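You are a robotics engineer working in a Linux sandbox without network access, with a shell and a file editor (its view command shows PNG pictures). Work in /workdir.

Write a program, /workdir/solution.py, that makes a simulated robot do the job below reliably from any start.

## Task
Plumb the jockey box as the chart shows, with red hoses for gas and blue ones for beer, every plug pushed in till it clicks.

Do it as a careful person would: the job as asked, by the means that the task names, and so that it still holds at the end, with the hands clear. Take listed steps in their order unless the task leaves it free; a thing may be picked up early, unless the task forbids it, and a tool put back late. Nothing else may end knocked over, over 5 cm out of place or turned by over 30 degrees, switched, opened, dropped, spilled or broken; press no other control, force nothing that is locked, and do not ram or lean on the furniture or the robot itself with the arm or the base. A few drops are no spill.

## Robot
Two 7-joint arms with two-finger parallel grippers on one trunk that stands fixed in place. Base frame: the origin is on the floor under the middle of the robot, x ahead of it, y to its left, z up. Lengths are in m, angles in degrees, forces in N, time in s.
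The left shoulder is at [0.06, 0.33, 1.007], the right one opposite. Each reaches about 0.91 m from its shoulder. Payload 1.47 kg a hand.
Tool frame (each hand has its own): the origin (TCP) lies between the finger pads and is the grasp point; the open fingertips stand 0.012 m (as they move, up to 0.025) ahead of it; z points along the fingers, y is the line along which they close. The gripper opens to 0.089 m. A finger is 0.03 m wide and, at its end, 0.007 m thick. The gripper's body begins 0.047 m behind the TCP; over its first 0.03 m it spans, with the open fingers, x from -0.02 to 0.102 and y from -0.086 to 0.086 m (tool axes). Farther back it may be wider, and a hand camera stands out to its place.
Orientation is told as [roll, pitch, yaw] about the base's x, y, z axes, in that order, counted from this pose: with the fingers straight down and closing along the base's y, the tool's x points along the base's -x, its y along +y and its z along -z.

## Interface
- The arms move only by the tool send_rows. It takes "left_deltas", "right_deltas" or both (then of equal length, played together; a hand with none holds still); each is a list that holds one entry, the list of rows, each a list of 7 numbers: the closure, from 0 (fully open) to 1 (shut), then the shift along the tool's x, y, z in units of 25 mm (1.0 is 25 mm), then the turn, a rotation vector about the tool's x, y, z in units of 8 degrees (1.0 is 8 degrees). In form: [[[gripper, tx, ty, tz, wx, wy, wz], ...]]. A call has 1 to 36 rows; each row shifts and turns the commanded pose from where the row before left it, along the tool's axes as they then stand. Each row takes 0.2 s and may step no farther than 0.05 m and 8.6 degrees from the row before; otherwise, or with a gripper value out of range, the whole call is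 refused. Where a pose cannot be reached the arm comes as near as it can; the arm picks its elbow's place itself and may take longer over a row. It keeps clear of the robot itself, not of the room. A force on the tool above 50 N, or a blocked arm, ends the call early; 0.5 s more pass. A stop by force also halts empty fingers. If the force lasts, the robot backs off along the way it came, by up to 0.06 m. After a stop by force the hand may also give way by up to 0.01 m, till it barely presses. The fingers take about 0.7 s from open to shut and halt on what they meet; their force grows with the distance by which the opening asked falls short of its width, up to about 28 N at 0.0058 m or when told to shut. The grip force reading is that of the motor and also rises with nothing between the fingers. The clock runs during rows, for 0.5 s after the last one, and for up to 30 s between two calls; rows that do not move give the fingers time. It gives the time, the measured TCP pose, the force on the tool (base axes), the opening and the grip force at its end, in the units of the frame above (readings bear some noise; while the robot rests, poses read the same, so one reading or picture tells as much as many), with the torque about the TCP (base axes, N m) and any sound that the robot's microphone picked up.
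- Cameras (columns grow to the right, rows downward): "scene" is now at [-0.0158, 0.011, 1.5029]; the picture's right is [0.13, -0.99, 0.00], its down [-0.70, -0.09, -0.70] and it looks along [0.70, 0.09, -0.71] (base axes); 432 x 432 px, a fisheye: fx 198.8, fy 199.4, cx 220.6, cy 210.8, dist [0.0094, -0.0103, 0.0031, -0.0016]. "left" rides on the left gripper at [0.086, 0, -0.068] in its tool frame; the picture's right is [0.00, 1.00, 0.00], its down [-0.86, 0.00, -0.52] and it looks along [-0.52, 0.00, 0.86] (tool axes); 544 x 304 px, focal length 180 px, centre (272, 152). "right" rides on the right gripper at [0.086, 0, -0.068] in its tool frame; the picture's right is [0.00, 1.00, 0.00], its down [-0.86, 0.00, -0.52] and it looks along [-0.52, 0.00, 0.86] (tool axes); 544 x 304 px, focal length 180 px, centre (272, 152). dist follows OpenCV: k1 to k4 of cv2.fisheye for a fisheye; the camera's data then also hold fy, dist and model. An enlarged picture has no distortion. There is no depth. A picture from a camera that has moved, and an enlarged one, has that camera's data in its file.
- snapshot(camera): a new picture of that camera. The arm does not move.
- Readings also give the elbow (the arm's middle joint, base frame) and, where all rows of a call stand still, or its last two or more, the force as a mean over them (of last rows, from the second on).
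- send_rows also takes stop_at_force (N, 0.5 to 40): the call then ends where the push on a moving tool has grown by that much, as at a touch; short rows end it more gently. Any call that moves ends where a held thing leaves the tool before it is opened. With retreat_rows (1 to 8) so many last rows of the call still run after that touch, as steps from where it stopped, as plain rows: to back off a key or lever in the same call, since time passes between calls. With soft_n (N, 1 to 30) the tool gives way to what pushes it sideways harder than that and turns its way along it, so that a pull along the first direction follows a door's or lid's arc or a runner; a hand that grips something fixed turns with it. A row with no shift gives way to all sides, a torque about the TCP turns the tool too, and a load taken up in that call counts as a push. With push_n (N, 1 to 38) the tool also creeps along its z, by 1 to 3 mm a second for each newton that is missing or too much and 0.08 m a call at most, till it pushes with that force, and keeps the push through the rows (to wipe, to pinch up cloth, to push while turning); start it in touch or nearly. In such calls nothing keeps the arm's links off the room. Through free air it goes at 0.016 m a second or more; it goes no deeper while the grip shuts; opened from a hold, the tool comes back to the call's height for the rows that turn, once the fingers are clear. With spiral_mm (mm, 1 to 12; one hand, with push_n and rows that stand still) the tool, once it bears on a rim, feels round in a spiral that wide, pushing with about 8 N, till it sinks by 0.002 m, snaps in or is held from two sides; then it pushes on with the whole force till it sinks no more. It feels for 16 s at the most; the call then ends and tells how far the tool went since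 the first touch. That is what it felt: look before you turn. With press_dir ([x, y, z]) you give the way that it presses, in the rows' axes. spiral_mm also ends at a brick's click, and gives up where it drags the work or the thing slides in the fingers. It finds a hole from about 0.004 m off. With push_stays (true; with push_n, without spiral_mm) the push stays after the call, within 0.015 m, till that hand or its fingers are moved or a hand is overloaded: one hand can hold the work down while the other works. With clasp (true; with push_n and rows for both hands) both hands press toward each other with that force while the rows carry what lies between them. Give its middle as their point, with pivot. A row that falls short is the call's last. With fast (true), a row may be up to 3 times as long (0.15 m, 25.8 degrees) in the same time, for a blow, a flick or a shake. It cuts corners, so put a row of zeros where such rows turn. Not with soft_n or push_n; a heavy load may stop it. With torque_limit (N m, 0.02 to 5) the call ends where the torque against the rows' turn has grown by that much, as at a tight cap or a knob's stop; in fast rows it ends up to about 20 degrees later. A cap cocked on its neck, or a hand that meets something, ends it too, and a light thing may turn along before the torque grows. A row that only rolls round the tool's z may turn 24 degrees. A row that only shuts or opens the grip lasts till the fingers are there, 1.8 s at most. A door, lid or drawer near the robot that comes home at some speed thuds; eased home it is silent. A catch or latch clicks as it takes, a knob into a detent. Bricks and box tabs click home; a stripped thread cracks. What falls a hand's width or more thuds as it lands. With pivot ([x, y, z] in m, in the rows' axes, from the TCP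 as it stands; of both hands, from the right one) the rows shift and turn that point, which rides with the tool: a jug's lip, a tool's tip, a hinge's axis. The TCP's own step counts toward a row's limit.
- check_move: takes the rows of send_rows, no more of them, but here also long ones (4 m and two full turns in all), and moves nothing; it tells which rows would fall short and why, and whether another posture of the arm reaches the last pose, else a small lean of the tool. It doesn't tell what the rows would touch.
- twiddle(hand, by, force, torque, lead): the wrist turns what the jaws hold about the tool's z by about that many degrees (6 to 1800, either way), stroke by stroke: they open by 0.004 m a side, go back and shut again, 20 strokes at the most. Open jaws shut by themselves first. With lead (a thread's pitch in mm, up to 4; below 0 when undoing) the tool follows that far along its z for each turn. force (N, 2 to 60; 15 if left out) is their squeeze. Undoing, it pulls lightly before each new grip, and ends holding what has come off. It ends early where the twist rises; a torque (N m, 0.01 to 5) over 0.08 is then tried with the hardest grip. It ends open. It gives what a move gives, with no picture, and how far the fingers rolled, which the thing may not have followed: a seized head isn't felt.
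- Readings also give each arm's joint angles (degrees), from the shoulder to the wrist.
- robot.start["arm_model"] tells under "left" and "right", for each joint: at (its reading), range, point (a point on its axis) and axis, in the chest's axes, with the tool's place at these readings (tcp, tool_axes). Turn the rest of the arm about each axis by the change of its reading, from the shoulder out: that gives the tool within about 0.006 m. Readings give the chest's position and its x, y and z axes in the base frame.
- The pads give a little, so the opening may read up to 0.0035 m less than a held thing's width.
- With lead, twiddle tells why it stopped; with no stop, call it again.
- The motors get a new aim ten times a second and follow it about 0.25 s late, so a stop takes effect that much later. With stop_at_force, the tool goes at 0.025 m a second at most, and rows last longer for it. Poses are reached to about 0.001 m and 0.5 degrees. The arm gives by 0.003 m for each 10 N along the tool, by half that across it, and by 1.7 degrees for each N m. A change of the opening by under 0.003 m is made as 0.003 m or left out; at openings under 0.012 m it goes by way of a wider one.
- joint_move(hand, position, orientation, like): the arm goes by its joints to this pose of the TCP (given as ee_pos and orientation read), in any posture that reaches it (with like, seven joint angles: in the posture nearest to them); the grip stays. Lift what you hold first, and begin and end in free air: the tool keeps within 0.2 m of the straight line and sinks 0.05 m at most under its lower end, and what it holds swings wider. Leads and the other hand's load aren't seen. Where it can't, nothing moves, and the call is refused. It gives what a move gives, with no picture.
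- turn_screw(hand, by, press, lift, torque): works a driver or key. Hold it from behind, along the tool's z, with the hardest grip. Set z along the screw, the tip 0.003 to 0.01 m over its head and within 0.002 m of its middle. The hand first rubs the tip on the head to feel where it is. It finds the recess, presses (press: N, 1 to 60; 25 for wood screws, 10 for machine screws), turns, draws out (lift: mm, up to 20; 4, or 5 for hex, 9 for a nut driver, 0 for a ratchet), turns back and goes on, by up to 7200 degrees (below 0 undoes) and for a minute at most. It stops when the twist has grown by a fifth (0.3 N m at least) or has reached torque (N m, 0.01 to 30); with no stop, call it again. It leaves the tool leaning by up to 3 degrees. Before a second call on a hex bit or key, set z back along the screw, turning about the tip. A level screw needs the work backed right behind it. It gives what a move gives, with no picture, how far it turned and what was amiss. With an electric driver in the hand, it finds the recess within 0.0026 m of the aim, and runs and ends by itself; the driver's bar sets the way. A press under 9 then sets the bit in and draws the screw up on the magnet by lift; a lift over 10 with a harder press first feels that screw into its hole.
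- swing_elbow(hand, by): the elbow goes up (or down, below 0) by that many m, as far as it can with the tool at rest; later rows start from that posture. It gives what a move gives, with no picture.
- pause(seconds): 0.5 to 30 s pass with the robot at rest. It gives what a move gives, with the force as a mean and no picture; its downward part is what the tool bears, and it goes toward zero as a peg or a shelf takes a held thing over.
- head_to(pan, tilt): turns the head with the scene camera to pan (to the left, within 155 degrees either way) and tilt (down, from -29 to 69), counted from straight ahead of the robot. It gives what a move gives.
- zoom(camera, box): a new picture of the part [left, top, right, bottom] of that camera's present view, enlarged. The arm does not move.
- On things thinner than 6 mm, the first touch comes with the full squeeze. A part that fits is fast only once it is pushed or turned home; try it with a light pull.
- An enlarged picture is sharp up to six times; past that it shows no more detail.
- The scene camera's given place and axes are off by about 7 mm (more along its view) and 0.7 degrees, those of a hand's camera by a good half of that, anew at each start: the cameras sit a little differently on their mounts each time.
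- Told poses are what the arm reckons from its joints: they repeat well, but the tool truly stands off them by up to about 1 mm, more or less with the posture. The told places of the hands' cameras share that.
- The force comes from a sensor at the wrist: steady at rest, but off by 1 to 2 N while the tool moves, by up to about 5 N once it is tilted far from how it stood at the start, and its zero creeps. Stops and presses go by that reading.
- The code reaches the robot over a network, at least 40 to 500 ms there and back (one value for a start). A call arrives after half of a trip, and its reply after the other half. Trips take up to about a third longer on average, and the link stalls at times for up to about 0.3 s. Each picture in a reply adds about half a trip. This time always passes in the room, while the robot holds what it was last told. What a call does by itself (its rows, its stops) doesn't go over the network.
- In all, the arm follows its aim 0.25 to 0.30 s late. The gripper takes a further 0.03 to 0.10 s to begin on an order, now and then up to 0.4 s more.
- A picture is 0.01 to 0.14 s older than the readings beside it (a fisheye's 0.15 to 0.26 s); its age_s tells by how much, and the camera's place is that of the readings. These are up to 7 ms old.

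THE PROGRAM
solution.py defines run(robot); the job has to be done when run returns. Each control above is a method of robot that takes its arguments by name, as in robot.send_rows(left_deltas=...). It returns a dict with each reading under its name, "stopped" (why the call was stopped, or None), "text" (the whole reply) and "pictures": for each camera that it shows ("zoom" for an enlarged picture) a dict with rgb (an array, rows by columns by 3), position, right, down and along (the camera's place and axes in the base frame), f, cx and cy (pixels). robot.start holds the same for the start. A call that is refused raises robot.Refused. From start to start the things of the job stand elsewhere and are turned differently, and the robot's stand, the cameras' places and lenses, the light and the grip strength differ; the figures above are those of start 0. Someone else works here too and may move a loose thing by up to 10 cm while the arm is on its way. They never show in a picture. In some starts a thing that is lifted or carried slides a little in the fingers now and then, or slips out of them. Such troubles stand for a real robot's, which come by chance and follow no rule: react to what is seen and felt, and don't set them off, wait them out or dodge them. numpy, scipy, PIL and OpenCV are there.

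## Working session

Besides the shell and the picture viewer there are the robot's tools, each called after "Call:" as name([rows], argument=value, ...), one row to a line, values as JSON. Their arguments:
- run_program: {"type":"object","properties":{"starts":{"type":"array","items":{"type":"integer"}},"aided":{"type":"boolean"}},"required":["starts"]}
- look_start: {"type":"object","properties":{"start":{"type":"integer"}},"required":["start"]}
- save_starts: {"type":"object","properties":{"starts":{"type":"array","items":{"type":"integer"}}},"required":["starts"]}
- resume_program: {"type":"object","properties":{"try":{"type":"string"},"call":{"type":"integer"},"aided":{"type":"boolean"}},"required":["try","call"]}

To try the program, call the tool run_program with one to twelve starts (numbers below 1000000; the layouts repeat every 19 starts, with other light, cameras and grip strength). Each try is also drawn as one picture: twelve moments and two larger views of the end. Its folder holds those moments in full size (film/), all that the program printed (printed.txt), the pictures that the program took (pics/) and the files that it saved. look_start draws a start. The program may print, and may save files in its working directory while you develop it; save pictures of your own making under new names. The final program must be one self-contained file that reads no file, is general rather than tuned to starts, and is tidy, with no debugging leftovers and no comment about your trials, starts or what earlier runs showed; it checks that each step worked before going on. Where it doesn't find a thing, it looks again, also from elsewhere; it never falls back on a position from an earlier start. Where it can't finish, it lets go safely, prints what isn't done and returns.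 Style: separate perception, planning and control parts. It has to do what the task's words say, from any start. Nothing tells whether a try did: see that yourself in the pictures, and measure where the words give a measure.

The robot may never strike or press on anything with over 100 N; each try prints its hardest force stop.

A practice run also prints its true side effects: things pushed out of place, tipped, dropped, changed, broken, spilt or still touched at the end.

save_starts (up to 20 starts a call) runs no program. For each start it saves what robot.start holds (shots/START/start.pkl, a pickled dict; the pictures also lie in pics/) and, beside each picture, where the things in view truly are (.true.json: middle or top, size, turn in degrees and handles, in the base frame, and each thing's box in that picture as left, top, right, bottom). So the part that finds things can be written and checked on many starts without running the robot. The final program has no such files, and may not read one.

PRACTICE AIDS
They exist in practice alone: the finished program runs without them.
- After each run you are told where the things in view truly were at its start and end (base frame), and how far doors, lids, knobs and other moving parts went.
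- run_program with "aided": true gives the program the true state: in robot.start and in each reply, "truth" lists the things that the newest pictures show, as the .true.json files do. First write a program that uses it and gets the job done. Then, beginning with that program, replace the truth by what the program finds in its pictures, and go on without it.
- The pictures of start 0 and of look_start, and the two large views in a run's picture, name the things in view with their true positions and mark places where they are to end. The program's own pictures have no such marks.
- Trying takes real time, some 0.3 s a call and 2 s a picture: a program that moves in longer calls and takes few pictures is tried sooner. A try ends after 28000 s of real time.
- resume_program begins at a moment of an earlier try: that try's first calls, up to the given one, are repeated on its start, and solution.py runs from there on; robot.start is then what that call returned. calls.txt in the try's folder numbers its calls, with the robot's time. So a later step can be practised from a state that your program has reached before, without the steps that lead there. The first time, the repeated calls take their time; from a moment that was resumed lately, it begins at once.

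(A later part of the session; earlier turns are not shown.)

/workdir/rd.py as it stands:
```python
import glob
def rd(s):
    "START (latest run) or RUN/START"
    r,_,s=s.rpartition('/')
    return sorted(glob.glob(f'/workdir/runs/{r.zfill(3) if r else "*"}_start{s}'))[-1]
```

```bash
cd /workdir && cat src/4_model.py src/6_control.py src/0_head.py
```

```text
# ======================================================================================
# Planning
# ======================================================================================
# A pose is (x, y, z, yaw, pitch, roll) of the point between a hand's fingertips. At pitch 0
# the fingers point down and the camera is behind them, seen along the yaw. A plug is held
# across the fingers with its tip pointing away from the camera. The hand leans back from
# the plug, most of all for the tall box, to keep the gripper's body off the panel, and it
# rolls about the plug where something stands close beside it.

HOLD_POINT = np.array([0.0, 0.0, 0.0213])
LEANS = {"regulator": np.radians([16, 25]), "box": np.radians([24]), "keg": np.radians([16, 25])}
BLOCKED = 0.3
LOW = 0.05
# A finished hose from its panel on: (share of the way across to the keg, share of its bow, height).
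ARCH = np.array([(0, 0.2, 0.055), (0.05, 0.6, 0.04), (0.25, 0.9, 0.04), (0.55, 1, 0.07), (0.8, 0.82, 0.15), (0.93, 0.4, 0.24)])
FINGERS_DOWN = np.diag([-1.0, 1.0, -1.0])


def pose_at(point, yaw, pitch=0.0, roll=0.0):
    return np.r_[point, yaw, pitch, roll]


def moved(pose, shift):
    return pose + np.r_[shift, 0, 0, 0]


def axes_at(yaw, pitch, roll=0.0):
    return Rotation.from_euler("yxz", np.stack(np.broadcast_arrays(pitch, roll, yaw), -1)).as_matrix()


def tool_of(pose):
    """The TCP and the tool's axes for a pose, or for many."""
    axes = axes_at(*pose[..., 3:].T) @ FINGERS_DOWN
    return pose[..., :3] - axes @ HOLD_POINT, axes


def plug_axes(pose, socket):
    """The directions (along, left, up) of a plug that a hand at this pose holds before a socket."""
    return axes_at(pose[3], np.pi / 2 * socket.on_keg, pose[5])


def rising(pose):
    """The way up out of a grasp, for each metre of height: straight, or along fingers that are rolled."""
    return UP + np.tan(pose[5]) * heading(pose[3] - np.pi / 2)


def through(start, waypoints, step=0.035, twist=0.125):
    """Poses (or pairs of them) in even steps from `start` through the waypoints."""
    poses = []
    for stop in waypoints:
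        change = stop - start
        sizes = np.linalg.norm(change.reshape(-1, 2, 3), axis=-1) / [step, twist]
        count = max(1, int(np.ceil(sizes.max())))
        poses += [start + change * number / count for number in range(1, count + 1)]
        start = stop
    return np.array(poses)


def shoulder_of(hand):
    return np.array([0.06, 0.33 * SIDE[hand], 1.007])


def stretch(point, hand):
    """How far a point lies from this hand's shoulder, seen from above."""
    return np.linalg.norm(np.asarray(point)[..., :2] - shoulder_of(hand)[:2], axis=-1)


def extension(pose, hand):
    """How far the wrist is from the shoulder at this pose; the arm is straight at 0.65."""
    tcp, axes = tool_of(pose)
    x, y, z = (tcp - shoulder_of(hand)) @ axes
    return float(np.hypot(np.hypot(x, y) - 0.076, z - 0.247))


def park_pose(hand):
    """Where a hand waits, out of the head camera's way."""
    return pose_at([0.20, 0.55 * SIDE[hand], 1.13], SIDE[hand] * np.pi / 4)


def fingertip_drop(pose, opening):
    """How far the lowest corner of a fingertip is below the point between the fingertips."""
    return 0.003 * np.cos(pose[4]) + 0.015 * abs(np.sin(pose[4])) + (opening / 2 + 0.007) * abs(np.sin(pose[5]))


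@dataclass
class Grip:
    """How a plug sits in a hand: the lean, and its tip's place (along, left, up) from the fingers."""
    lean: float
    tip: np.ndarray

    @classmethod
    def at(cls, pose, height):
        """The grip on a lying plug when the hand is at this pose, so high over the table."""
        return cls(-pose[4], np.array([STEM_END - HOLD_DISTANCE, 0.0, BODY_RADIUS - height]))

    @property
    def middle(self):
        """The place of the middle of the plug's body."""
        return self.tip - [STEM_END - BODY_END / 2, 0, 0]

    def slipped(self, shift, tilt):
        """The grip after the plug has shifted and tilted about its middle."""
        return Grip(self.lean + tilt, (self.middle + shift) @ turn([0, tilt, 0]) + self.tip - self.middle)

    def pose_before(self, socket, like, gap):
        """The pose with the plug's tip this far before a socket, turned about the plug `like` another."""
        pose = pose_at(socket.at(-gap), like[3], np.pi / 2 * socket.on_keg - self.lean, like[5])
        return moved(pose, -plug_axes(pose, socket) @ self.tip)


# ---- Room for the hand ---------------------------------------------------------------

def hand_shape(opening):
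    """The hand as balls (x, y, z, radius) in the tool's frame."""
    return np.array([(x, side * y, z, radius) for side in (1, -1) for x, y, z, radius in [
        (0, opening / 2, 0.012, 0.014), (0, opening / 2 + 0.005, -0.012, 0.015), (0, 0.038 + 0.36 * opening, -0.044, 0.016),
        (0, 0.024, -0.078, 0.027), (0, 0.024, -0.11, 0.027), (0, 0.024, -0.14, 0.027),
        (-0.04, 0.01, -0.088, 0.017), (-0.04, 0.01, -0.125, 0.017),
        (0, 0.012, -0.18, 0.04), (0, 0, -0.23, 0.042), (0, 0, -0.28, 0.05),
        (0.088, 0, -0.072, 0.02), (0.05, 0, -0.11, 0.016)]])


def distance_to_fixtures(points, bench):
    """How far these points are from the kegs, the regulator, the box and the plugs in them."""
    def outside(*excess):
        return np.linalg.norm(np.maximum(excess, 0), axis=0) + np.minimum(np.max(excess, axis=0), 0)

    height, distances = points[..., 2] - bench.table, []
    for fixture in bench.fixtures:
        offset = points - fixture.middle
        if fixture.kind == "keg":
            away = np.linalg.norm(offset[..., :2], axis=-1)
            distances += [outside(away - KEG_RADIUS, height - 0.115), outside(away - 0.06, offset[..., 2])]
        for front, rear, width, top in BLOCKS.get(fixture.kind, ()):
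            distances.append(outside(np.abs(offset @ fixture.back - (front + rear) / 2) - (rear - front) / 2,
                                     np.abs(offset @ np.cross(fixture.back, UP)) - width / 2, height - top))
    for socket in bench.sockets:
        if socket.filled:
            distances += [np.linalg.norm(points - socket.at(-run), axis=-1) - 0.009 for run in (0.01, 0.025, 0.04)]
    return np.min(distances, axis=0)


def hand_balls(poses, opening):
    """The middles of the hand's balls at each of these poses, and their radii."""
    (tcps, axes), shape = tool_of(np.atleast_2d(poses)), hand_shape(opening)
    return tcps[:, None] + np.einsum("nij,bj->nbi", axes, shape[:, :3]), shape[:, 3]


def clearance(poses, bench, opening=0.02):
    """The least distance of the hand from the fixtures at each of these poses."""
    middles, radii = hand_balls(poses, opening)
    return (distance_to_fixtures(middles, bench) - radii).min(1)


def way_is_clear(waypoints, bench, margin=0.004, loaded=False, opening=0.02):
    poses = np.vstack([waypoints[0], through(waypoints[0], waypoints[1:], step=0.012)])
    tips = poses[3:, :3] + 0.033 * axes_at(poses[3:, 3], poses[3:, 4] + LEANS["keg"][0])[..., 0]
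    if loaded and distance_to_fixtures(tips, bench).min(initial=1) < 0.004:
        return False
    return clearance(poses, bench, opening).min() > margin


def keeps_off(waypoints, strands):
    """Whether the hand goes this way with no more than a brush against the finished hoses."""
    middles, radii = hand_balls(through(waypoints[0], waypoints[1:], step=0.008), 0.02)
    return np.all(cKDTree(strands).query(middles)[0] > 0.6 * radii + 0.002)


def room_along(points, yaws, runs, things):
    """How near, seen from above, these things come to spots so far ahead of each of the points."""
    tree = cKDTree(things[:, :2])
    return np.min([tree.query((points + run * heading(yaws))[..., :2])[0] for run in runs], axis=0)


def low_ones(strands, bench):
    """The parts of the finished hoses that lie too low to be pushed aside by the hand."""
    return strands[strands[:, 2] < bench.table + LOW]


def overhang(points, yaws, strands, bench):
    """How much the finished hoses, which arch over the table, are in the way of a hand at these points.

    From BLOCKED on, one could get between the fingers; less is for those that the hand would push aside.
    """
    return (20 * np.maximum(0.045 - room_along(points, yaws, (0.01, -0.02), strands), 0)
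            + 3 * np.maximum(0.05 - room_along(points, yaws, (-0.06, -0.09, -0.12), strands[strands[:, 2] > bench.table + LOW]), 0))


def hindrance(points, yaws, strands, bench):
    """How much the finished hoses hang over plugs at these points, lie on them or cut them off from the robot."""
    way_out = room_along(points, np.full(np.shape(yaws), np.pi), np.arange(0.03, 0.25, 0.04), strands)
    return (np.minimum(overhang(points, yaws, strands, bench) + BLOCKED * ramp(way_out, 0.065, 0.035), 2 * BLOCKED)
            + 0.5 * np.minimum(overhang(points, yaws, low_ones(strands, bench), bench), 2 * BLOCKED))


def expected_course(panel, bench):
    """About how the hose from this socket to its keg will arch; the nearer the keg, the further it bows out."""
    keg, back = bench.keg_socket(panel).at(FERRULE_END), panel.fixture.back
    left = np.cross(UP, back)
    span = (keg - panel.point) @ left
    shares, bows, heights = ARCH.T[..., None]
    nodes = (panel.point + shares * span * left - bows * (0.27 - 0.25 * abs(span)) * back) * [1, 1, 0] + (bench.table + heights) * UP
    return resampled(np.vstack([nodes, keg]), 0.004)


def finger_rooms(point, yaw, clutter):
    """How far to the left and to the right of a grasp the nearest thing lies that a finger could land on."""
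    along, across = ((clutter - point) @ heading(yaw + angle) for angle in (0, np.pi / 2))
    return np.array([np.min(side * across, where=(np.abs(along) < 0.018) & (side * across > -0.002), initial=0.05) for side in (1, -1)])

# ======================================================================================
# Control
# ======================================================================================

FULL_OPENING = 0.0888
PARK_POSTURE = (40, -65, -30, 130, -30, 110, -115)
CAMERA_PLACE = np.array([0.086, 0.0, -0.068])
CAMERA_AXES = np.array([[0.0, 1.0, 0.0], [-0.855, 0.0, -0.519], [-0.519, 0.0, 0.855]]).T


class Link:
    """Gives the robot its orders and keeps the newest readings."""

    def __init__(self, robot):
        self.robot, self.reply, self.clicks = robot, robot.start, 0

    def order(self, control, **arguments):
        try:
            self.reply = getattr(self.robot, control)(**arguments)
        except self.robot.Refused as refusal:
            raise Trouble(f"the robot refused a move ({refusal})")
        self.clicks += "snap" in self.reply["text"] or "click" in self.reply["text"]

    @property
    def stopped(self):
        return self.reply["stopped"]

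    @property
    def touched(self):
        """Whether the last move was ended by a force."""
        return "force" in (self.stopped or "")


class Hand:
    """One arm with its gripper and its camera."""

    def __init__(self, link, name):
        self.link, self.robot, self.name = link, link.robot, name
        self.pose, self.closure = park_pose(name), 0.0
        self.mount = np.zeros(6)

    def read(self, what):
        return np.array(self.link.reply[f"{self.name}_{what}"], float)

    @property
    def tool(self):
        return self.read("ee_pos"), Rotation.from_euler("xyz", self.read("orientation"), degrees=True).as_matrix() @ FINGERS_DOWN

    @property
    def point(self):
        """The measured place of the point between the fingertips."""
        tcp, axes = self.tool
        return tcp + axes @ HOLD_POINT

    @property
    def force(self):
        return self.read("ft_force")

    @property
    def load(self):
        return np.array([self.force, self.read("torque")])

    @property
    def holds_plug(self):
        return 0.0135 < self.read("width") < 0.0195

    @property
    def holds_hose(self):
        return 0.002 < self.read("width") < 0.0105

    @property
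    def here(self):
        """The measured pose; `pose` is the one last asked for."""
        pitch, roll, yaw = Rotation.from_matrix(self.tool[1] @ FINGERS_DOWN).as_euler("yxz")
        return pose_at(self.point, self.pose[3] + wrap(yaw - self.pose[3]), pitch, roll)

    @property
    def is_parked(self):
        return np.linalg.norm(self.point - park_pose(self.name)[:3]) < 0.02

    def rows(self, poses):
        (tcp, axes), rows = self.tool, []
        for next_tcp, next_axes in zip(*tool_of(poses)):
            shift, twist = (next_tcp - tcp) @ axes / 0.025, np.degrees(rotvec_of(axes.T @ next_axes)) / 8
            rows.append([self.closure, *shift.tolist(), *twist.tolist()])
            tcp, axes = next_tcp, next_axes
        return rows

    def send(self, rows, **options):
        send_together([self], [rows], **options)

    def reaches(self, waypoints):
        """Whether the arm could pass through these poses from where it is."""
        poses = through(self.pose, waypoints, step=0.3, twist=0.6)
        try:
            answer = self.robot.check_move(**{f"{self.name}_deltas": [self.rows(poses)]})
        except self.robot.Refused as refusal:
            note("   refused", refusal)  #DEV
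            return False
        if "every row is in reach" not in answer["text"]: note("   check", len(poses), answer["text"][:300])  #DEV
        return "every row is in reach" in answer["text"]

    def distances(self, poses):
        """How far the hand is from each of these poses, turns counted in."""
        (tcp, axes), (tcps, all_axes) = self.tool, tool_of(poses)
        return np.linalg.norm(tcps - tcp, axis=1) + 0.1 * np.linalg.norm(all_axes - axes, axis=(1, 2))

    def move(self, *waypoints, **options):
        return move_together([self], [waypoints], **options)

    def nudge(self, shift, twist=np.zeros(3)):
        """Shift and turn the hand's aim a little, whatever it presses on."""
        axes = self.tool[1]
        self.send([[self.closure, *(shift @ axes / 0.025).tolist(), *(np.degrees(twist @ axes) / 8).tolist()]])

    def go(self, *waypoints, **options):
        if not self.move(*waypoints, **options):
            raise Trouble(f"the {self.name} hand was stopped on its way")

    def jaws(self, opening):
        self.closure = float(np.clip(1 - opening / FULL_OPENING, 0, 1))
        self.send([[self.closure] + [0.0] * 6])

    def settle_in_park(self):
        """Go by the joints to the waiting posture."""
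        self.pose = park_pose(self.name)
        tcp, axes = tool_of(self.pose)
        angles = Rotation.from_matrix(axes @ FINGERS_DOWN).as_euler("xyz", degrees=True)
        self.link.order("joint_move", hand=self.name, position=tcp.tolist(), orientation=angles.tolist(), like=list(PARK_POSTURE))

    def raw_view(self, points=None, margin=0.03):
        """A picture from the hand's camera, enlarged round these points if any are given."""
        if points is None:
            return View.of(self.robot.snapshot(camera=self.name)["pictures"][self.name])
        tcp, axes = self.tool
        camera = View(None, tcp + axes @ CAMERA_PLACE, axes @ CAMERA_AXES, 180.0, np.array([272.0, 152.0]))
        pixels = camera.project(points)
        spare = margin * camera.f / np.linalg.norm(np.mean(points, 0) - camera.position)
        half = np.clip(np.max((np.ptp(pixels, axis=0) / 2 + spare) / camera.centre), 1 / 6, 1) * camera.centre
        middle = np.clip((pixels.min(0) + pixels.max(0)) / 2, half, 2 * camera.centre - half)
        box = np.round(np.r_[middle - half, middle + half]).astype(int).tolist()
        return View.of(self.robot.zoom(camera=self.name, box=box)["pictures"]["zoom"])

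    def view(self, points=None, margin=0.03):
        return self.raw_view(points, margin).corrected(self.mount)


def send_together(hands, rows, **options):
    hands[0].link.order("send_rows", **{f"{hand.name}_deltas": [some] for hand, some in zip(hands, rows)}, **options)
    for hand in hands: trace(hand, options)  #DEV


def move_together(hands, ways, step=0.035, **options):
    """Take the hands through their waypoints in step; True if nothing stopped them on the way."""
    poses = through(np.array([hand.here for hand in hands]), np.swapaxes(ways, 0, 1), step=step)
    for first in range(0, len(poses), 36):
        parts = np.swapaxes(poses[first:first + 36], 0, 1)
        send_together(hands, [hand.rows(part) for hand, part in zip(hands, parts)], **options)
        away = np.max([hand.distances(part) for hand, part in zip(hands, parts)], axis=0)
        arrived = away[-1] < 0.02 and not hands[0].link.stopped
        for hand, part in zip(hands, parts):
            hand.pose = part[-1 if arrived else away.argmin()]
        if not arrived:
            return False
    return True


class Head:
    """The scene camera, which looks the table over in enlarged tiles."""
    TILES = [(x, y) for y in (-0.31, 0.13) for x in (-0.88, -0.44, 0, 0.44, 0.88)]
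    ANGLES = [(0, 57), (10, 53), (-10, 53), (0, 62)]

    def __init__(self, robot):
        self.robot, self.lens = robot, robot.start["pictures"]["scene"]
        self.mount, self.angles = np.zeros(6), itertools.cycle(self.ANGLES)

    def take_next_angle(self):
        pan, tilt = next(self.angles)
        self.robot.head_to(pan=pan, tilt=tilt)
        self.robot.pause(seconds=0.5)

    def pixel(self, x, y):
        """Where the fisheye shows the direction (x, y, 1) of the camera's frame."""
        lens, slope = self.lens, np.hypot(x, y) + 1e-9
        angle = np.arctan(slope)
        angle *= 1 + sum(k * angle ** (2 * i + 2) for i, k in enumerate(lens["dist"]))
        return lens["cx"] + lens["f"] * angle * x / slope, lens["cy"] + lens["fy"] * angle * y / slope

    def tile(self, x, y, half=0.23):
        box = [self.pixel(x - half, y)[0], self.pixel(x, y - half)[1],
               self.pixel(x + half, y)[0], self.pixel(x, y + half)[1]]
        return View.of(self.robot.zoom(camera="scene", box=[round(edge) for edge in box])["pictures"]["zoom"])

    def raw_views(self):
        return [self.tile(x, y) for x, y in self.TILES]

    def views(self):
        return [view.corrected(self.mount) for view in self.raw_views()]
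"""Plumb the jockey box: regulator -red- keg GAS and keg BEER -blue- jockey box, for stout and cider.

The file has four parts: perception (pictures to sockets, plugs and hoses), planning (what to
take, with which hand, along which way), control (moves and force work) and the job itself.
All lengths are in metres and all places in the robot's base frame.
"""
import functools
import itertools
from contextlib import contextmanager, suppress
from dataclasses import dataclass, field, replace

import cv2
import numpy as np
from scipy import ndimage, optimize, sparse
from scipy.sparse import csgraph
from scipy.spatial import cKDTree
from scipy.spatial.transform import Rotation

HANDS = ("left", "right")
SIDE = {"left": 1.0, "right": -1.0}
COLOURS = ("red", "blue")
DRINKS = ("stout", "cider")
UP = np.array([0.0, 0.0, 1.0])
NOTHING = np.zeros((0, 3))

# A plug along its axis, counted from the front face of its body.
STEM_END, BODY_END, FERRULE_END = 0.016, -0.030, -0.039
BODY_RADIUS, FERRULE_RADIUS = 0.0085, 0.0055
HOLD_DISTANCE = -0.019
HOSE_RADIUS, HOSE_LENGTH = 0.004, 0.650
LINE_POINTS = 76

# For each kind of fixture: the colours of its two sockets, their spacing and their height.
KINDS = {
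    "regulator": (("red", "red"), 0.064, 0.052),
    "box": (("blue", "blue"), 0.070, 0.060),
    "keg": (("red", "blue"), 0.052, 0.166),
}
# Their shapes as blocks: front and rear (counted from the sockets), width and height.
BLOCKS = {"regulator": [(0.0, 0.16, 0.15, 0.135), (0.018, 0.16, 0.15, 0.27)], "box": [(0.0, 0.35, 0.26, 0.27)]}
RING_RADIUS = 0.013
KEG_RADIUS = 0.073
# The block on a keg's top: how deep it is, and how far its middle lies behind the sockets.
KEG_BLOCK_DEPTH, KEG_BLOCK_OFFSET = 0.057, 0.0065


class Trouble(Exception):
    """A step did not work out; the robot is free to try again."""


def unit(v):
    v = np.asarray(v, float)
    return v / (np.linalg.norm(v, axis=-1, keepdims=True) + 1e-12)


def heading(angle):
    """The level unit vector at this angle from straight ahead, or one for each of many."""
    return np.stack([np.cos(angle), np.sin(angle), np.zeros_like(angle)], -1)


def bearing(v):
    return float(np.arctan2(v[1], v[0]))


def wrap(angle):
    return (angle + np.pi) % (2 * np.pi) - np.pi


def turn(rotvec):
    return Rotation.from_rotvec(rotvec).as_matrix()


def rotvec_of(matrix):
    return Rotation.from_matrix(matrix).as_rotvec()


def arc_lengths(points):
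    return np.r_[0.0, np.cumsum(np.linalg.norm(np.diff(points, axis=0), axis=1))]


def points_along(line, runs):
    """The points that lie so far along a line."""
    return np.stack([np.interp(runs, arc_lengths(line), column) for column in np.transpose(line)], -1)


def resampled(line, step):
    """Points along a line, evenly spaced by at most `step`."""
    length = arc_lengths(line)[-1]
    return points_along(line, np.linspace(0, length, int(length / step) + 2))


def ramp(x, low, high):
    return np.clip((x - low) / (high - low), 0.0, 1.0)
```

```bash
cd /workdir && cat devtail.py | head -150; cat svm.py sm.py t32.py t17.py; ls runs 2>/dev/null | tail -30; ls
```

```text
# ---------------- dev only
import pickle as _pk, time as _t
_LOG=open('log.txt','w') if __name__!='sol' else None
def note(*a):
    s=' '.join(str(x) for x in a)
    if _LOG: _LOG.write(s+'\n'); _LOG.flush()
def trace(h,options):
    r=h.link.reply
    extra=[l for l in r['text'].split('\n') if not l.startswith(('left_','right_','chest','head pan','time_s')) and 'joints allow' not in l and l.strip()]
    n=h.name
    note(f"   t{r['time_s']} {n[0]} {h.point.round(4).tolist()} {r[n+'_orientation']} F{r[n+'_ft_force']} T{r[n+'_torque']} w{r[n+'_width']} q{np.round(r[n+'_joint angles']).astype(int).tolist()}",options or '',extra or '')
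def keep(name,obj):
    if _LOG: _pk.dump(obj,open(name+'.pkl','wb'))
def plain(v): return dict(rgb=v.rgb,position=v.position,axes=v.axes,f=v.f,centre=v.centre)
def note_bench(job,sightings,mounts):
    b=job.bench
    note('table',round(b.table,4),[(s[0][0],s[2].kind[:3],s[3] is not None) for s in sightings if s[0]!='scene'])
    note({c:(np.r_[o[:3]*1000,np.degrees(o[3:])]).round(1).tolist() for c,o in mounts.items()})
    for f in b.fixtures: note('  ',f.kind,f.drinks,(f.points*1000).round(1).tolist(),round(np.linalg.norm(f.points[0]-f.points[1])*1000,1))
_N=[0]
def note_survey(job,top,sv):
    _N[0]+=1
    def nm(e): return 'none' if e is None else (f'P({e.face[0]:.2f},{e.face[1]:.2f},{np.degrees(bearing(e.axis)):.0f},{e.score:.2f})' if isinstance(e,Plug) else f'S({e.fixture.kind[:3]},{e.drink})')
    note(f'SURVEY {_N[0]} call {getattr(job.head.robot,"_n","")}',{},[f'{h.colour[0]} {nm(h.ends[0])}-{nm(h.ends[1])} {arc_lengths(h.path)[-1]:.3f} u{len(h.under)}' for h in sv.hoses])
    if not _LOG: return
    a=top.rgb[:,:,::-1].copy()
    cv2.imwrite(f'top{_N[0]:02d}.png',a)
    for h,c in zip(sv.hoses,[(0,255,255),(255,0,255),(0,255,0),(255,255,255)]):
        cv2.polylines(a,[np.round(top.project(h.path)).astype(np.int32)],False,c,2)
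    for p in sv.strands: cv2.circle(a,tuple(np.round(top.project([p[0],p[1],job.bench.table])).astype(int)),2,(0,0,0) if p[2]-job.bench.table<0.045 else (0,140,255),-1)
    for p in sv.plugs:
        u=np.round(top.project([p.at(-0.03),p.at(0.03)])).astype(int); cv2.arrowedLine(a,tuple(u[0]),tuple(u[1]),(0,0,0),2)
    cv2.imwrite(f'sv{_N[0]:02d}.jpg',a)
    b=job.bench
    keep(f'state{_N[0]:02d}',dict(top=dict(plain(top),rgb=None),table=b.table,colour=b.colour,outline=b.outline,fixtures=[(f.kind,f.points,f.drinks) for f in b.fixtures],filled=[s.filled for s in b.sockets],mounts={'scene':job.head.mount,**{n:h.mount for n,h in job.hands.items()}}))
def plan_text(plan):
    out=[]
    for e in plan:
        g=e.grasp; d=np.degrees
        out.append(f"{g.hand[0].upper()} {g.colour[0]}{'' if g.plug else f' hose{g.behind:.2f}'}({g.pose[0]:.2f},{g.pose[1]:.2f},{d(g.pose[3]):.0f}"+(f",r{d(g.pose[5]):.0f}" if g.pose[5] else '')+(' flip' if g.flip else '')+(' TIP' if e.tipping else '')+(' HI' if not e.socket and len(e.carry)>2 else '')+f") o{g.opening*1000:.0f} -> "
          +(f"{e.socket.fixture.kind[:3]}-{e.socket.drink}@{d(e.carry[-1][3 if e.socket.on_keg else 5]):.0f}" if e.socket else f"({e.carry[-1][0]:.2f},{e.carry[-1][1]:.2f},{d(e.carry[-1][3]):.0f})"))
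    return ' & '.join(out)
def note_plan(plan):
    note('PLAN',plan_text(plan))
_H=[0]
def note_held(hand,what,grip,v=None):
    _H[0]+=1
    v=v or hand.view([hand.point],0.03)
    keep(f'held{_H[0]:02d}',dict(view=plain(v),tool=hand.tool,lean=grip.lean,tip=grip.tip.copy(),what=what,width=hand.read('width'),hand=hand.name))
    note(f'   held{_H[0]:02d}',what,(grip.tip*1000).round(1),'call',getattr(hand.robot,'_n',''))
def load_bench(path):
    s=_pk.load(open(path,'rb'))
    b=Bench(s['table'],[Fixture(k,p,d) for k,p,d in s['fixtures']],s['colour'],s['outline'])
    b.sockets=[Socket(f,i) for f in b.fixtures for i in (0,1)]
    for k,f in zip(b.sockets,s['filled']): k.filled=f
    return b,s
_S=[0,0]
def note_sight(view,grasp,found):
    _S[0]+=1
    if found: note(f'   sight{_S[0]:02d}',((found[0]-grasp.pose[:3])*1000).round(1),np.degrees(found[1]-grasp.pose[3]).round(1))
    else: note(f'   sight{_S[0]:02d} none')
    keep(f'sight{_S[0]:02d}',dict(view=plain(view),pose=grasp.pose,colour=grasp.colour,plug=grasp.plug is not None))
def note_scene(job):
    _S[1]+=1
    a=job.head.robot.zoom(camera='scene',box=[110,105,330,265])['pictures']['zoom']['rgb']
    cv2.imwrite(f'scene{_S[1]:02d}.jpg',a[:,:,::-1]); note(f'   scene{_S[1]:02d} call',getattr(job.head.robot,'_n',''))
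def resume_job(robot,d,k):
    robot.start.setdefault('pictures',{})['scene']=robot.snapshot(camera='scene')['pictures']['scene']
    job=Job(robot)
    job.bench,s=load_bench(f'/workdir/runs/{d}/state{k:02d}.pkl')
    job.head.mount=s['mounts']['scene']
    for n,h in job.hands.items(): h.mount=s['mounts'][n]; h.pose=h.here; h.closure=1-h.read('width')/FULL_OPENING
    return job
from rd import rd
import sys,glob,cv2,numpy as np
d=rd(sys.argv[1])
ks=[int(k) for k in sys.argv[2:]] or range(1,len(glob.glob(d+'/sv*.jpg'))+1)
cols=2 if len(ks)<=4 else 3 if len(ks)<=12 else 4
W=1680//cols; ims=[]
for k in ks:
    a=cv2.imread(f'{d}/sv{k:02d}.jpg')[120:900,150:1550]
    a=cv2.resize(a,(W,int(W*780/1400)),interpolation=cv2.INTER_AREA); cv2.putText(a,str(k),(5,25),0,0.8,(0,255,255),2); ims.append(a)
while len(ims)%cols: ims.append(ims[0]*0)
cv2.imwrite('/workdir/v/sv.png',np.vstack([np.hstack(ims[i:i+cols]) for i in range(0,len(ims),cols)]))
from rd import rd
import sys,re,glob
# short summary of logs
for d in sys.argv[1:]:
    d=rd(d)
    print('==',d[-12:],end=''); out=''
    for l in open(d+'/log.txt'):
        l=l.rstrip()
        if l.startswith('SURVEY'):
            m=re.match(r'SURVEY (\d+) call (\d*) (\{.*?\})',l); c=list(eval(m[3].replace('inf','999')).values())
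            out+=f'\n S{m[1]}@{m[2]}'+(f' c{c[0]:.0f},{c[1]:.0f}' if any(0<x<25 for x in c) else '')+(' NONE' if 'none' in l else '')
        elif l.startswith('PLAN'): out+=' '+l[5:].replace('0.','.').replace(' o32','').replace('@-0','').replace(' -> ','>')
        elif l.startswith('   mouth'): out+=' m'+l.split()[-1] if not 3<float(l.split()[-1])<8 else ''
        elif l.startswith('   pressed'):
            t=l.split(); out+=' P'+t[1]+('+' if t[2]=='True' else '-'+t[3])
        elif l.startswith('   ring'):
            t=l.split('plug')[1]; v=[float(x) for x in re.findall(r'-?\d+\.?\d*',t)]
            if float(l.split()[1])<0.6: out+=' r'+l.split()[1]
            if v[0]<0.24 or max(map(abs,v[1:4]))>3 or abs(v[4])>6: out+=' h'+re.sub(r'\s+',' ',t).strip()
        elif l.startswith('   check'): out+='x'
        elif l.startswith('   scene'): last=l.split()[0][5:]; out+=f' s{last}' if out.rstrip()[-1:]=='!' else ''
        elif not l.startswith(('   ','table','{')): out+=' !'+l.replace('TROUBLE ','').replace('the ','')[:60]+'!'
    print(out)
from t17 import *
import sys,time
for a in sys.argv[1:]:
    d,k=a.split(':'); d=sorted(glob.glob(f'runs/*_start{d}'))[-1] if '_' not in d else 'runs/'+d
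    b,top=load(d,int(k)); sv=survey_table(top,b)
    O=Outlook(sv,b); B=O.beginnings()
    print('==',a,[(h.colour[0],[None if e is None else 'S' if isinstance(e,Socket) else np.round(e.face[:2],2).tolist() for e in h.ends],len(h.under)) for h in sv.hoses])
    for h in O.hoses: print('  take',O.taking[h].round(2),'hind',O.hindered[h,None].ravel().round(2))
    for (h,p),c in sorted(B.items(),key=lambda x:x[1][0]):
        P=next(two_handed_plans(h,p,sv,b),None)
        print('  ',O.hoses.index(h),p,c.round(2),P and (plan_text(P),[round(e.grasp.cost,2) for e in P]))
    t=time.time()
    for P in itertools.islice(Planner(b).plans(sv),3): print('   >',plan_text(P))
from sol import *
import glob,json
def load(d,k):
    b,s=load_bench(f'{d}/state{k:02d}.pkl'); t=s['top']; t['rgb']=cv2.imread(f'{d}/top{k:02d}.png')[:,:,::-1].copy()
    return b,View(**t)
if __name__=='__main__':
    b,top=load('runs/025_start109',1)
    keg=[f for f in b.fixtures if f.kind=='keg'][0]
    v=close_up(top,keg.middle,0.0004,0.09); a=v.rgb[:,:,::-1].copy()
    for i in range(-8,9):
        cv2.line(a,(0,225+25*i),(12,225+25*i),(0,255,255),1); cv2.line(a,(225+25*i,0),(225+25*i,12),(0,255,255),1)
    ps=sorted(glob.glob('runs/025_start109/pics/*.png')+glob.glob('runs/025_start109/pics/*.jpg')); print(len(ps),[p[-16:] for p in ps[10:18]])
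    ims=[cv2.resize(cv2.imread(p),(805,450)) for p in ps[13:14]]
    cv2.imwrite('v/a.png',np.hstack([cv2.resize(a,(450,450))]+ims))
028_start126
028_start128
028_start129
029_start85
030_start133
030_start134
030_start136
030_start138
030_start142
030_start147
031_start133
032_start133
033_start133
034_start133
035_start152
035_start153
035_start155
035_start156
035_start157
035_start158
035_start160
035_start164
036_start172
036_start174
036_start177
036_start180
036_start181
036_start182
036_start186
036_start189
arches.pkl
armdev.py
br.py
common.py
dev.py
devtail.py
ds.py
e1.py
e2.py
e3.py
e4.py
e5.py
e6.py
e7.py
ed.py
exp.py
exp1.py
heldset.pkl
lib0.py
mk.py
mont.py
pics
pv.py
rd.py
runs
scm.py
seg.py
sg.py
shots
sm.py
sol.py
solution.py
src
src_v1
src_v2
src_v3
src_v4
src_v5
src_v6
src_v7
st.py
start0
svm.py
t1.py
t10.py
t11.py
t12.py
t13.py
t14.py
t15.py
t16.py
t17.py
t18.py
t19.py
t2.py
t20.py
t21.py
t22.py
t23.py
t24.py
t25.py
t26.py
t3.py
t30.py
t31.py
t32.py
t33.py
t34.py
t4.py
t5.py
t6.py
t7.py
t8.py
t9.py
v
viz.py
x1.py
x2.py
x3.py
x4.py
```

```bash
cd /workdir && sed -n 280,296p src/5_plans.py; python sm.py 177 172 | cut -c1-220
```

```text
    """Plans for a panel that only the hand on the keg's side reaches: the other lays its plug down for that hand."""
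    waiting = panel.point[:2] - [0.2, 0]
    for (far, near), lifts in liftings(hose, hands_for(panel, bench), ("keg", panel.fixture.kind), waiting, survey, bench):
        carry = way_to(panel, lifts[1][-1], near.grip, near.hand, bench, lifts[0][-1][:3])
        asides = (way for way in ways_aside(far, lifts[0][-1], panel, survey, bench) if stretch(way[-1], near.hand) < 0.68)
        for aside in itertools.islice(asides, 2 if carry else 0):
            yield [Errand(near, lifts[1], carry, panel), Errand(far, lifts[0], aside)]


def one_handed_plans(hose, end, socket, survey, bench):
    """Plans that take one plug and push it into this socket."""
    for grasp in free_grasps(end, FOR_SOCKET[socket.fixture.kind], survey, bench):
        lift = lifted(grasp, 0.12 if socket.on_keg else 0.06, 0.025)
        way = way_to(socket, lift, grasp.grip, grasp.hand, bench, tether_of(hose))
        if way and way_is_clear([grasp.pose, lift], bench) and keeps_off([grasp.pose, lift, way[0]], survey.strands):
            yield [Errand(grasp, [lift], way, socket)]

== 036_start177
 S1@67 L b(.56,.19,92,r-24 TIP HI) o27>(.53,.55,93)
 S2@118 L r(.47,.38,98)>(.39,.19,93) & R r(.56,-.28,-83,r24) o27>(.42,-.49,-87)
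 S3@178 L b(.47,.10,74)>(.41,.55,99) & R b(.49,-.54,-92)>(.52,-.13,-81)
 S4@233 NONE L b(.53,.54,93)>(.39,.16,93) & R b(.57,-.13,-85,r17) o27>(.42,-.52,-87)
 S5@292 NONE L r hose.26(.36,.22,179 HI) o26>(.40,.28,94)
 S6@325 NONE L b(.44,.59,85)>(.47,.25,93) & R b(.47,-.05,-59,r-17) o27>(.51,-.43,-87)
 S7@385 NONE R b(.51,-.43,-93)>(.58,-.49,-79)
 S8@419 NONE L b(.47,.18,89)>(.42,.53,99)
 S9@453 R b(.41,-.52,-70)>box-stout & L b(.39,.15,96)>keg-stout@120 P5+ P7+
 S10@530 L r(.39,.40,96)>reg-cider & R r(.39,-.21,-126)>keg-cider@-120 P5+ P7+
 S11@607 !NOPLAN!
 S12@619 !NOPLAN!
 S13@631 !NOPLAN!
 S14@643 !NOPLAN!
 S15@655 !NOPLAN!
 S16@667
== 036_start172
 S1@67 R r(.39,-.09,-91 TIP)>(.33,-.37,-102)
 S2@115 L r(.44,.48,92,r-17) o27>(.35,.58,87) & R r(.47,-.17,-98,r17) o27>(.31,-.10,-93)
 S3@182 L b hose.04(.50,.24,78,r-11 HI) o18>(.28,.48,97)
 S4@217 L b(.28,.53,100)>(.30,.49,90) & R b(.41,-.14,-73,r-17) o27>(.30,-.19,-90)
 S5@279 L r(.47,.29,82)>reg-cider & R r(.33,-.37,-102)>keg-cider@-120 m2.2 P8+ P5+
 S6@364 R b(.31,-.29,-99)>box-stout & L b(.42,.38,81)>keg-stout@120 P5+ P5+
 S7@442 L b(.29,.48,92)>box-cider & R b(.30,-.19,-92)>keg-cider@-120 P7+ P6+
 S8@523 L r(.34,.57,92)>(.33,.65,89)
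 S9@558 !NOPLAN!
 S10@570 !NOPLAN!
 S11@582 !NOPLAN!
 S12@594 !NOPLAN!
 S13@606 !NOPLAN!
 S14@618
```

```bash
cd /workdir && python svm.py 177 1 2 3 4 5 6 7 8 9 && cp v/sv.png v/sv177.png && python svm.py 172 1 2 3 4 5 6 7 8 9 && cp v/sv.png v/sv172.png
```

```text
(no output)
```

View /workdir/v/sv177.png

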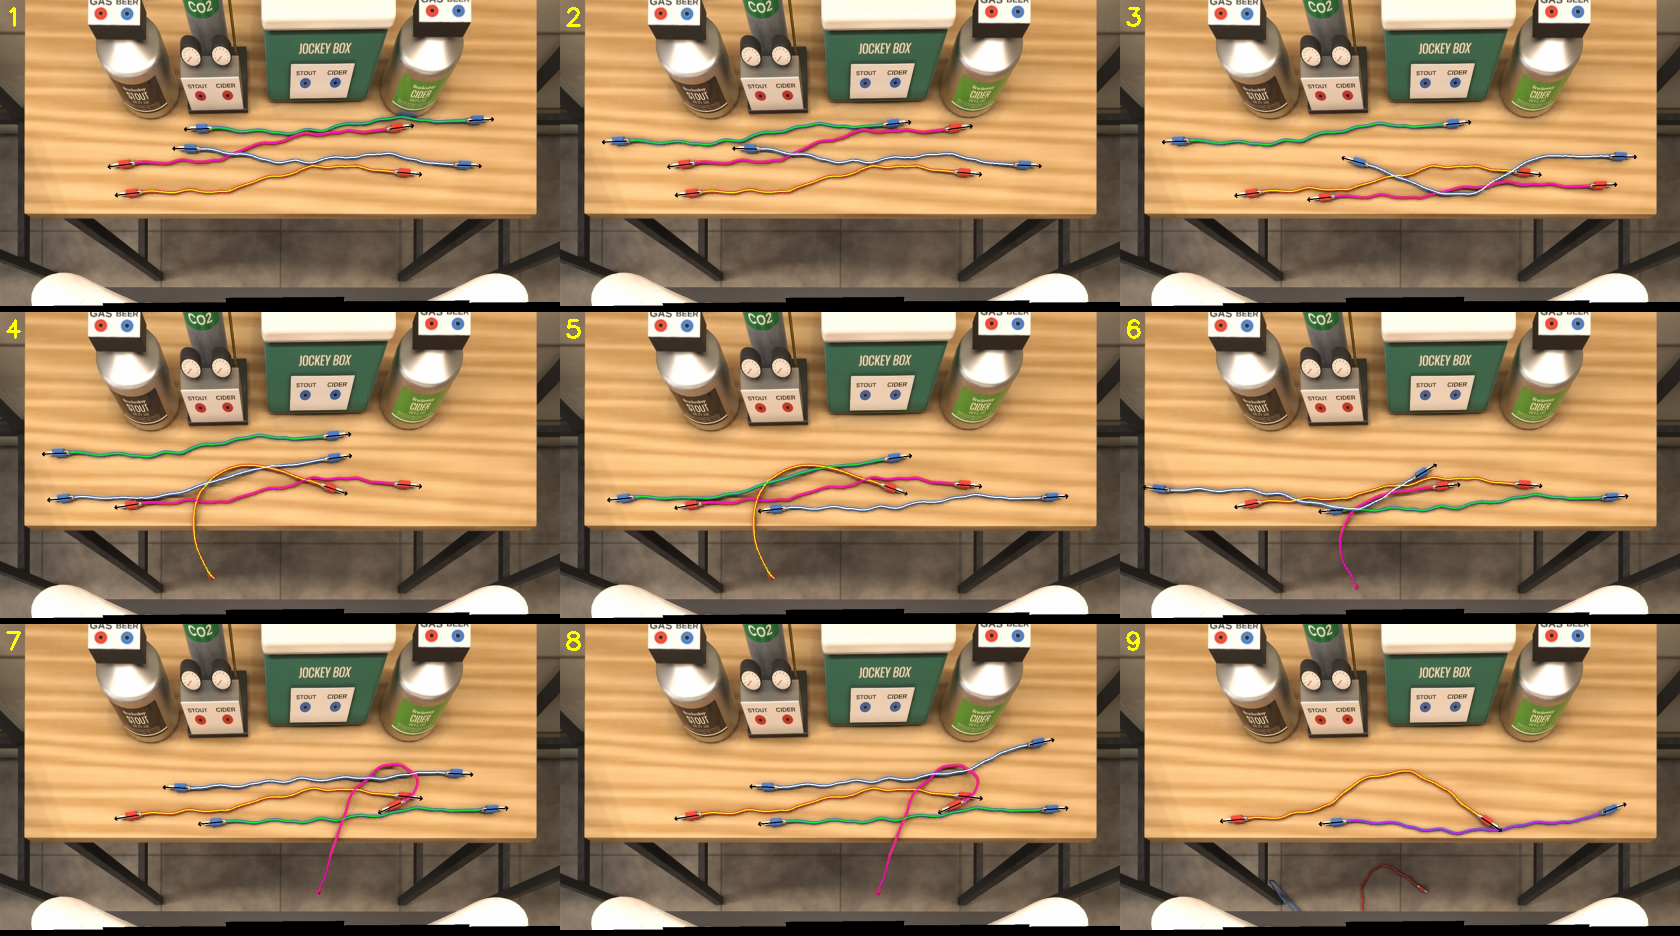

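View /workdir/v/sv172.png

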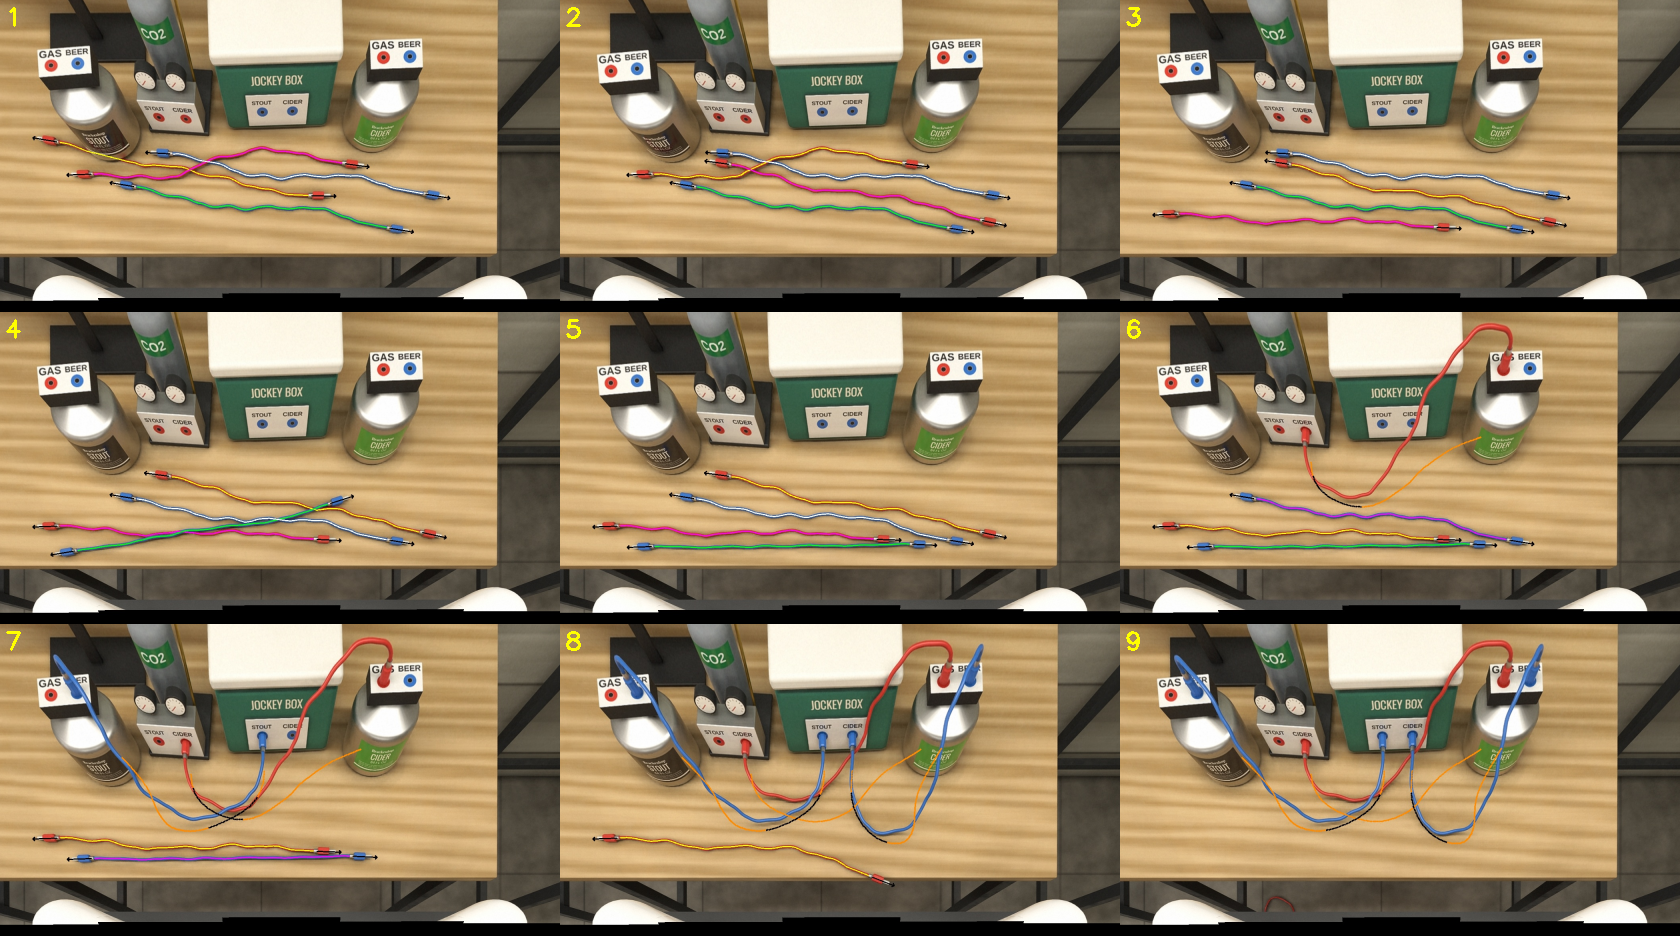

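```bash
cd /workdir && grep -n -E "^SURVEY|^PLAN|scene" runs/036_start177/log.txt | cut -c1-200 | head -50; cat scm.py
```

```text
16:{'scene': [0.7, 0.4, -6.9, 0.1, 0.5, -0.7], 'left': [-0.5, -0.8, 5.0, 0.2, 0.0, -0.2], 'right': [-2.0, -0.7, 3.7, -0.2, 0.1, -0.0]}
21:SURVEY 1 call 67 {} ['r P(0.45,-0.32,-95,0.99)-P(0.40,0.38,97,0.99) 0.647 u0', 'r P(0.56,-0.30,-82,0.99)-P(0.47,0.40,98,0.99) 0.647 u1', 'b P(0.56,0.21,92,0.98)-P(0.58,-0.50,-87,0.97) 0.647 u0', 'b
23:PLAN L b(0.56,0.19,92,r-24 TIP HI) o27 -> (0.53,0.55,93)
44:   scene01 call 88
50:   scene02 call 94
57:   scene03 call 103
61:SURVEY 2 call 118 {} ['r P(0.45,-0.32,-95,0.99)-P(0.40,0.38,97,0.99) 0.647 u0', 'r P(0.47,0.40,98,0.99)-P(0.56,-0.30,-83,0.99) 0.647 u1', 'b P(0.57,-0.15,-84,0.98)-P(0.53,0.56,93,0.97) 0.647 u0', '
63:PLAN L r(0.47,0.38,98) o32 -> (0.39,0.19,93) & R r(0.56,-0.28,-83,r24) o27 -> (0.42,-0.49,-87)
99:   scene04 call 152
102:   scene05 call 155
108:   scene06 call 163
112:SURVEY 3 call 178 {} ['r P(0.40,0.38,98,0.99)-P(0.45,-0.32,-97,0.92) 0.645 u1', 'r P(0.38,0.20,96,0.99)-P(0.42,-0.51,-87,0.99) 0.647 u1', 'b P(0.57,-0.15,-85,0.98)-P(0.53,0.56,93,0.97) 0.647 u0', 
114:PLAN L b(0.47,0.10,74) o32 -> (0.41,0.55,99) & R b(0.49,-0.54,-92) o32 -> (0.52,-0.13,-81)
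144:   scene07 call 207
147:   scene08 call 210
153:   scene09 call 218
157:SURVEY 4 call 233 {} ['r P(0.44,-0.14,-109,0.99)-none 0.568 u1', 'r P(0.40,0.38,100,1.00)-P(0.45,-0.32,-95,0.99) 0.646 u1', 'b P(0.57,-0.15,-85,0.98)-P(0.53,0.56,93,0.97) 0.647 u0', 'b P(0.52,-0.1
159:PLAN L b(0.53,0.54,93) o32 -> (0.39,0.16,93) & R b(0.57,-0.13,-85,r17) o27 -> (0.42,-0.52,-87)
194:   scene10 call 266
197:   scene11 call 269
203:   scene12 call 277
207:SURVEY 5 call 292 {} ['r P(0.44,-0.14,-110,0.98)-none 0.568 u1', 'r P(0.40,0.38,100,0.99)-P(0.45,-0.32,-95,0.99) 0.647 u1', 'b P(0.52,-0.15,-82,0.98)-P(0.41,0.55,96,0.97) 0.640 u1', 'b P(0.39,0.17
209:PLAN L r hose0.26(0.36,0.22,179 HI) o26 -> (0.40,0.28,94)
224:   scene13 call 307
227:   scene14 call 310
231:SURVEY 6 call 325 {} ['r P(0.40,0.38,101,0.99)-P(0.45,-0.32,-94,0.99) 0.646 u1', 'r P(0.45,-0.12,-84,0.97)-none 0.426 u2', 'b P(0.42,-0.54,-87,0.97)-P(0.38,0.17,95,0.85) 0.647 u0', 'b P(0.48,-0.06
233:PLAN L b(0.44,0.59,85) o32 -> (0.47,0.25,93) & R b(0.47,-0.05,-59,r-17) o27 -> (0.51,-0.43,-87)
269:   scene15 call 359
272:   scene16 call 362
278:   scene17 call 370
282:SURVEY 7 call 385 {} ['r P(0.40,0.38,100,0.99)-P(0.45,-0.33,-96,0.97) 0.649 u1', 'r P(0.42,-0.27,115,0.98)-none 0.543 u1', 'b P(0.38,0.17,95,0.98)-P(0.42,-0.54,-86,0.97) 0.648 u1', 'b P(0.47,0.26,
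284:PLAN R b(0.51,-0.43,-93) o32 -> (0.58,-0.49,-79)
300:   scene18 call 401
303:   scene19 call 404
307:SURVEY 8 call 419 {} ['r P(0.40,0.38,100,0.99)-P(0.45,-0.33,-97,0.96) 0.649 u1', 'r P(0.42,-0.27,115,0.98)-none 0.544 u1', 'b P(0.38,0.17,95,0.98)-P(0.42,-0.54,-86,0.97) 0.648 u1', 'b P(0.47,0.19,
309:PLAN L b(0.47,0.18,89) o32 -> (0.42,0.53,99)
325:   scene20 call 435
328:   scene21 call 438
332:SURVEY 9 call 453 {} ['r P(0.39,0.42,96,0.99)-P(0.38,-0.23,-124,0.99) 0.645 u0', 'b P(0.38,0.17,96,0.98)-P(0.42,-0.54,-70,0.96) 0.649 u0']
334:PLAN R b(0.41,-0.52,-70) o32 -> box-stout@-0 & L b(0.39,0.15,96) o32 -> keg-stout@120
364:   scene22 call 482
386:   scene23 call 495
415:   scene24 call 515
419:SURVEY 10 call 530 {} ['r P(0.38,-0.23,-126,0.99)-P(0.39,0.42,96,0.99) 0.645 u0']
421:PLAN L r(0.39,0.40,96) o32 -> reg-cider@-0 & R r(0.39,-0.21,-126) o32 -> keg-cider@-120
451:   scene25 call 559
473:   scene26 call 572
502:   scene27 call 592
506:SURVEY 11 call 607 {} []
510:SURVEY 12 call 619 {} []
from rd import rd
import sys,glob,cv2,numpy as np
ims=[]
for a in sys.argv[1:]:
    s,ks=a.split(':'); d=rd(s)
    for k in ks.split(','):
        im=cv2.imread(f'{d}/scene{int(k):02d}.jpg'); im=cv2.resize(im,(560,402),interpolation=cv2.INTER_AREA); cv2.putText(im,f'{s}:{k}',(5,25),0,0.8,(0,255,255),2); ims.append(im)
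cols=3 if len(ims)!=4 else 2
while len(ims)%cols: ims.append(ims[0]*0)
cv2.imwrite('/workdir/v/sc.png',np.vstack([np.hstack(ims[i:i+cols]) for i in range(0,len(ims),cols)]))
```

```bash
cd /workdir && python scm.py 177:4,5,7,8,13,14,15,16,21
```

```text
(no output)
```

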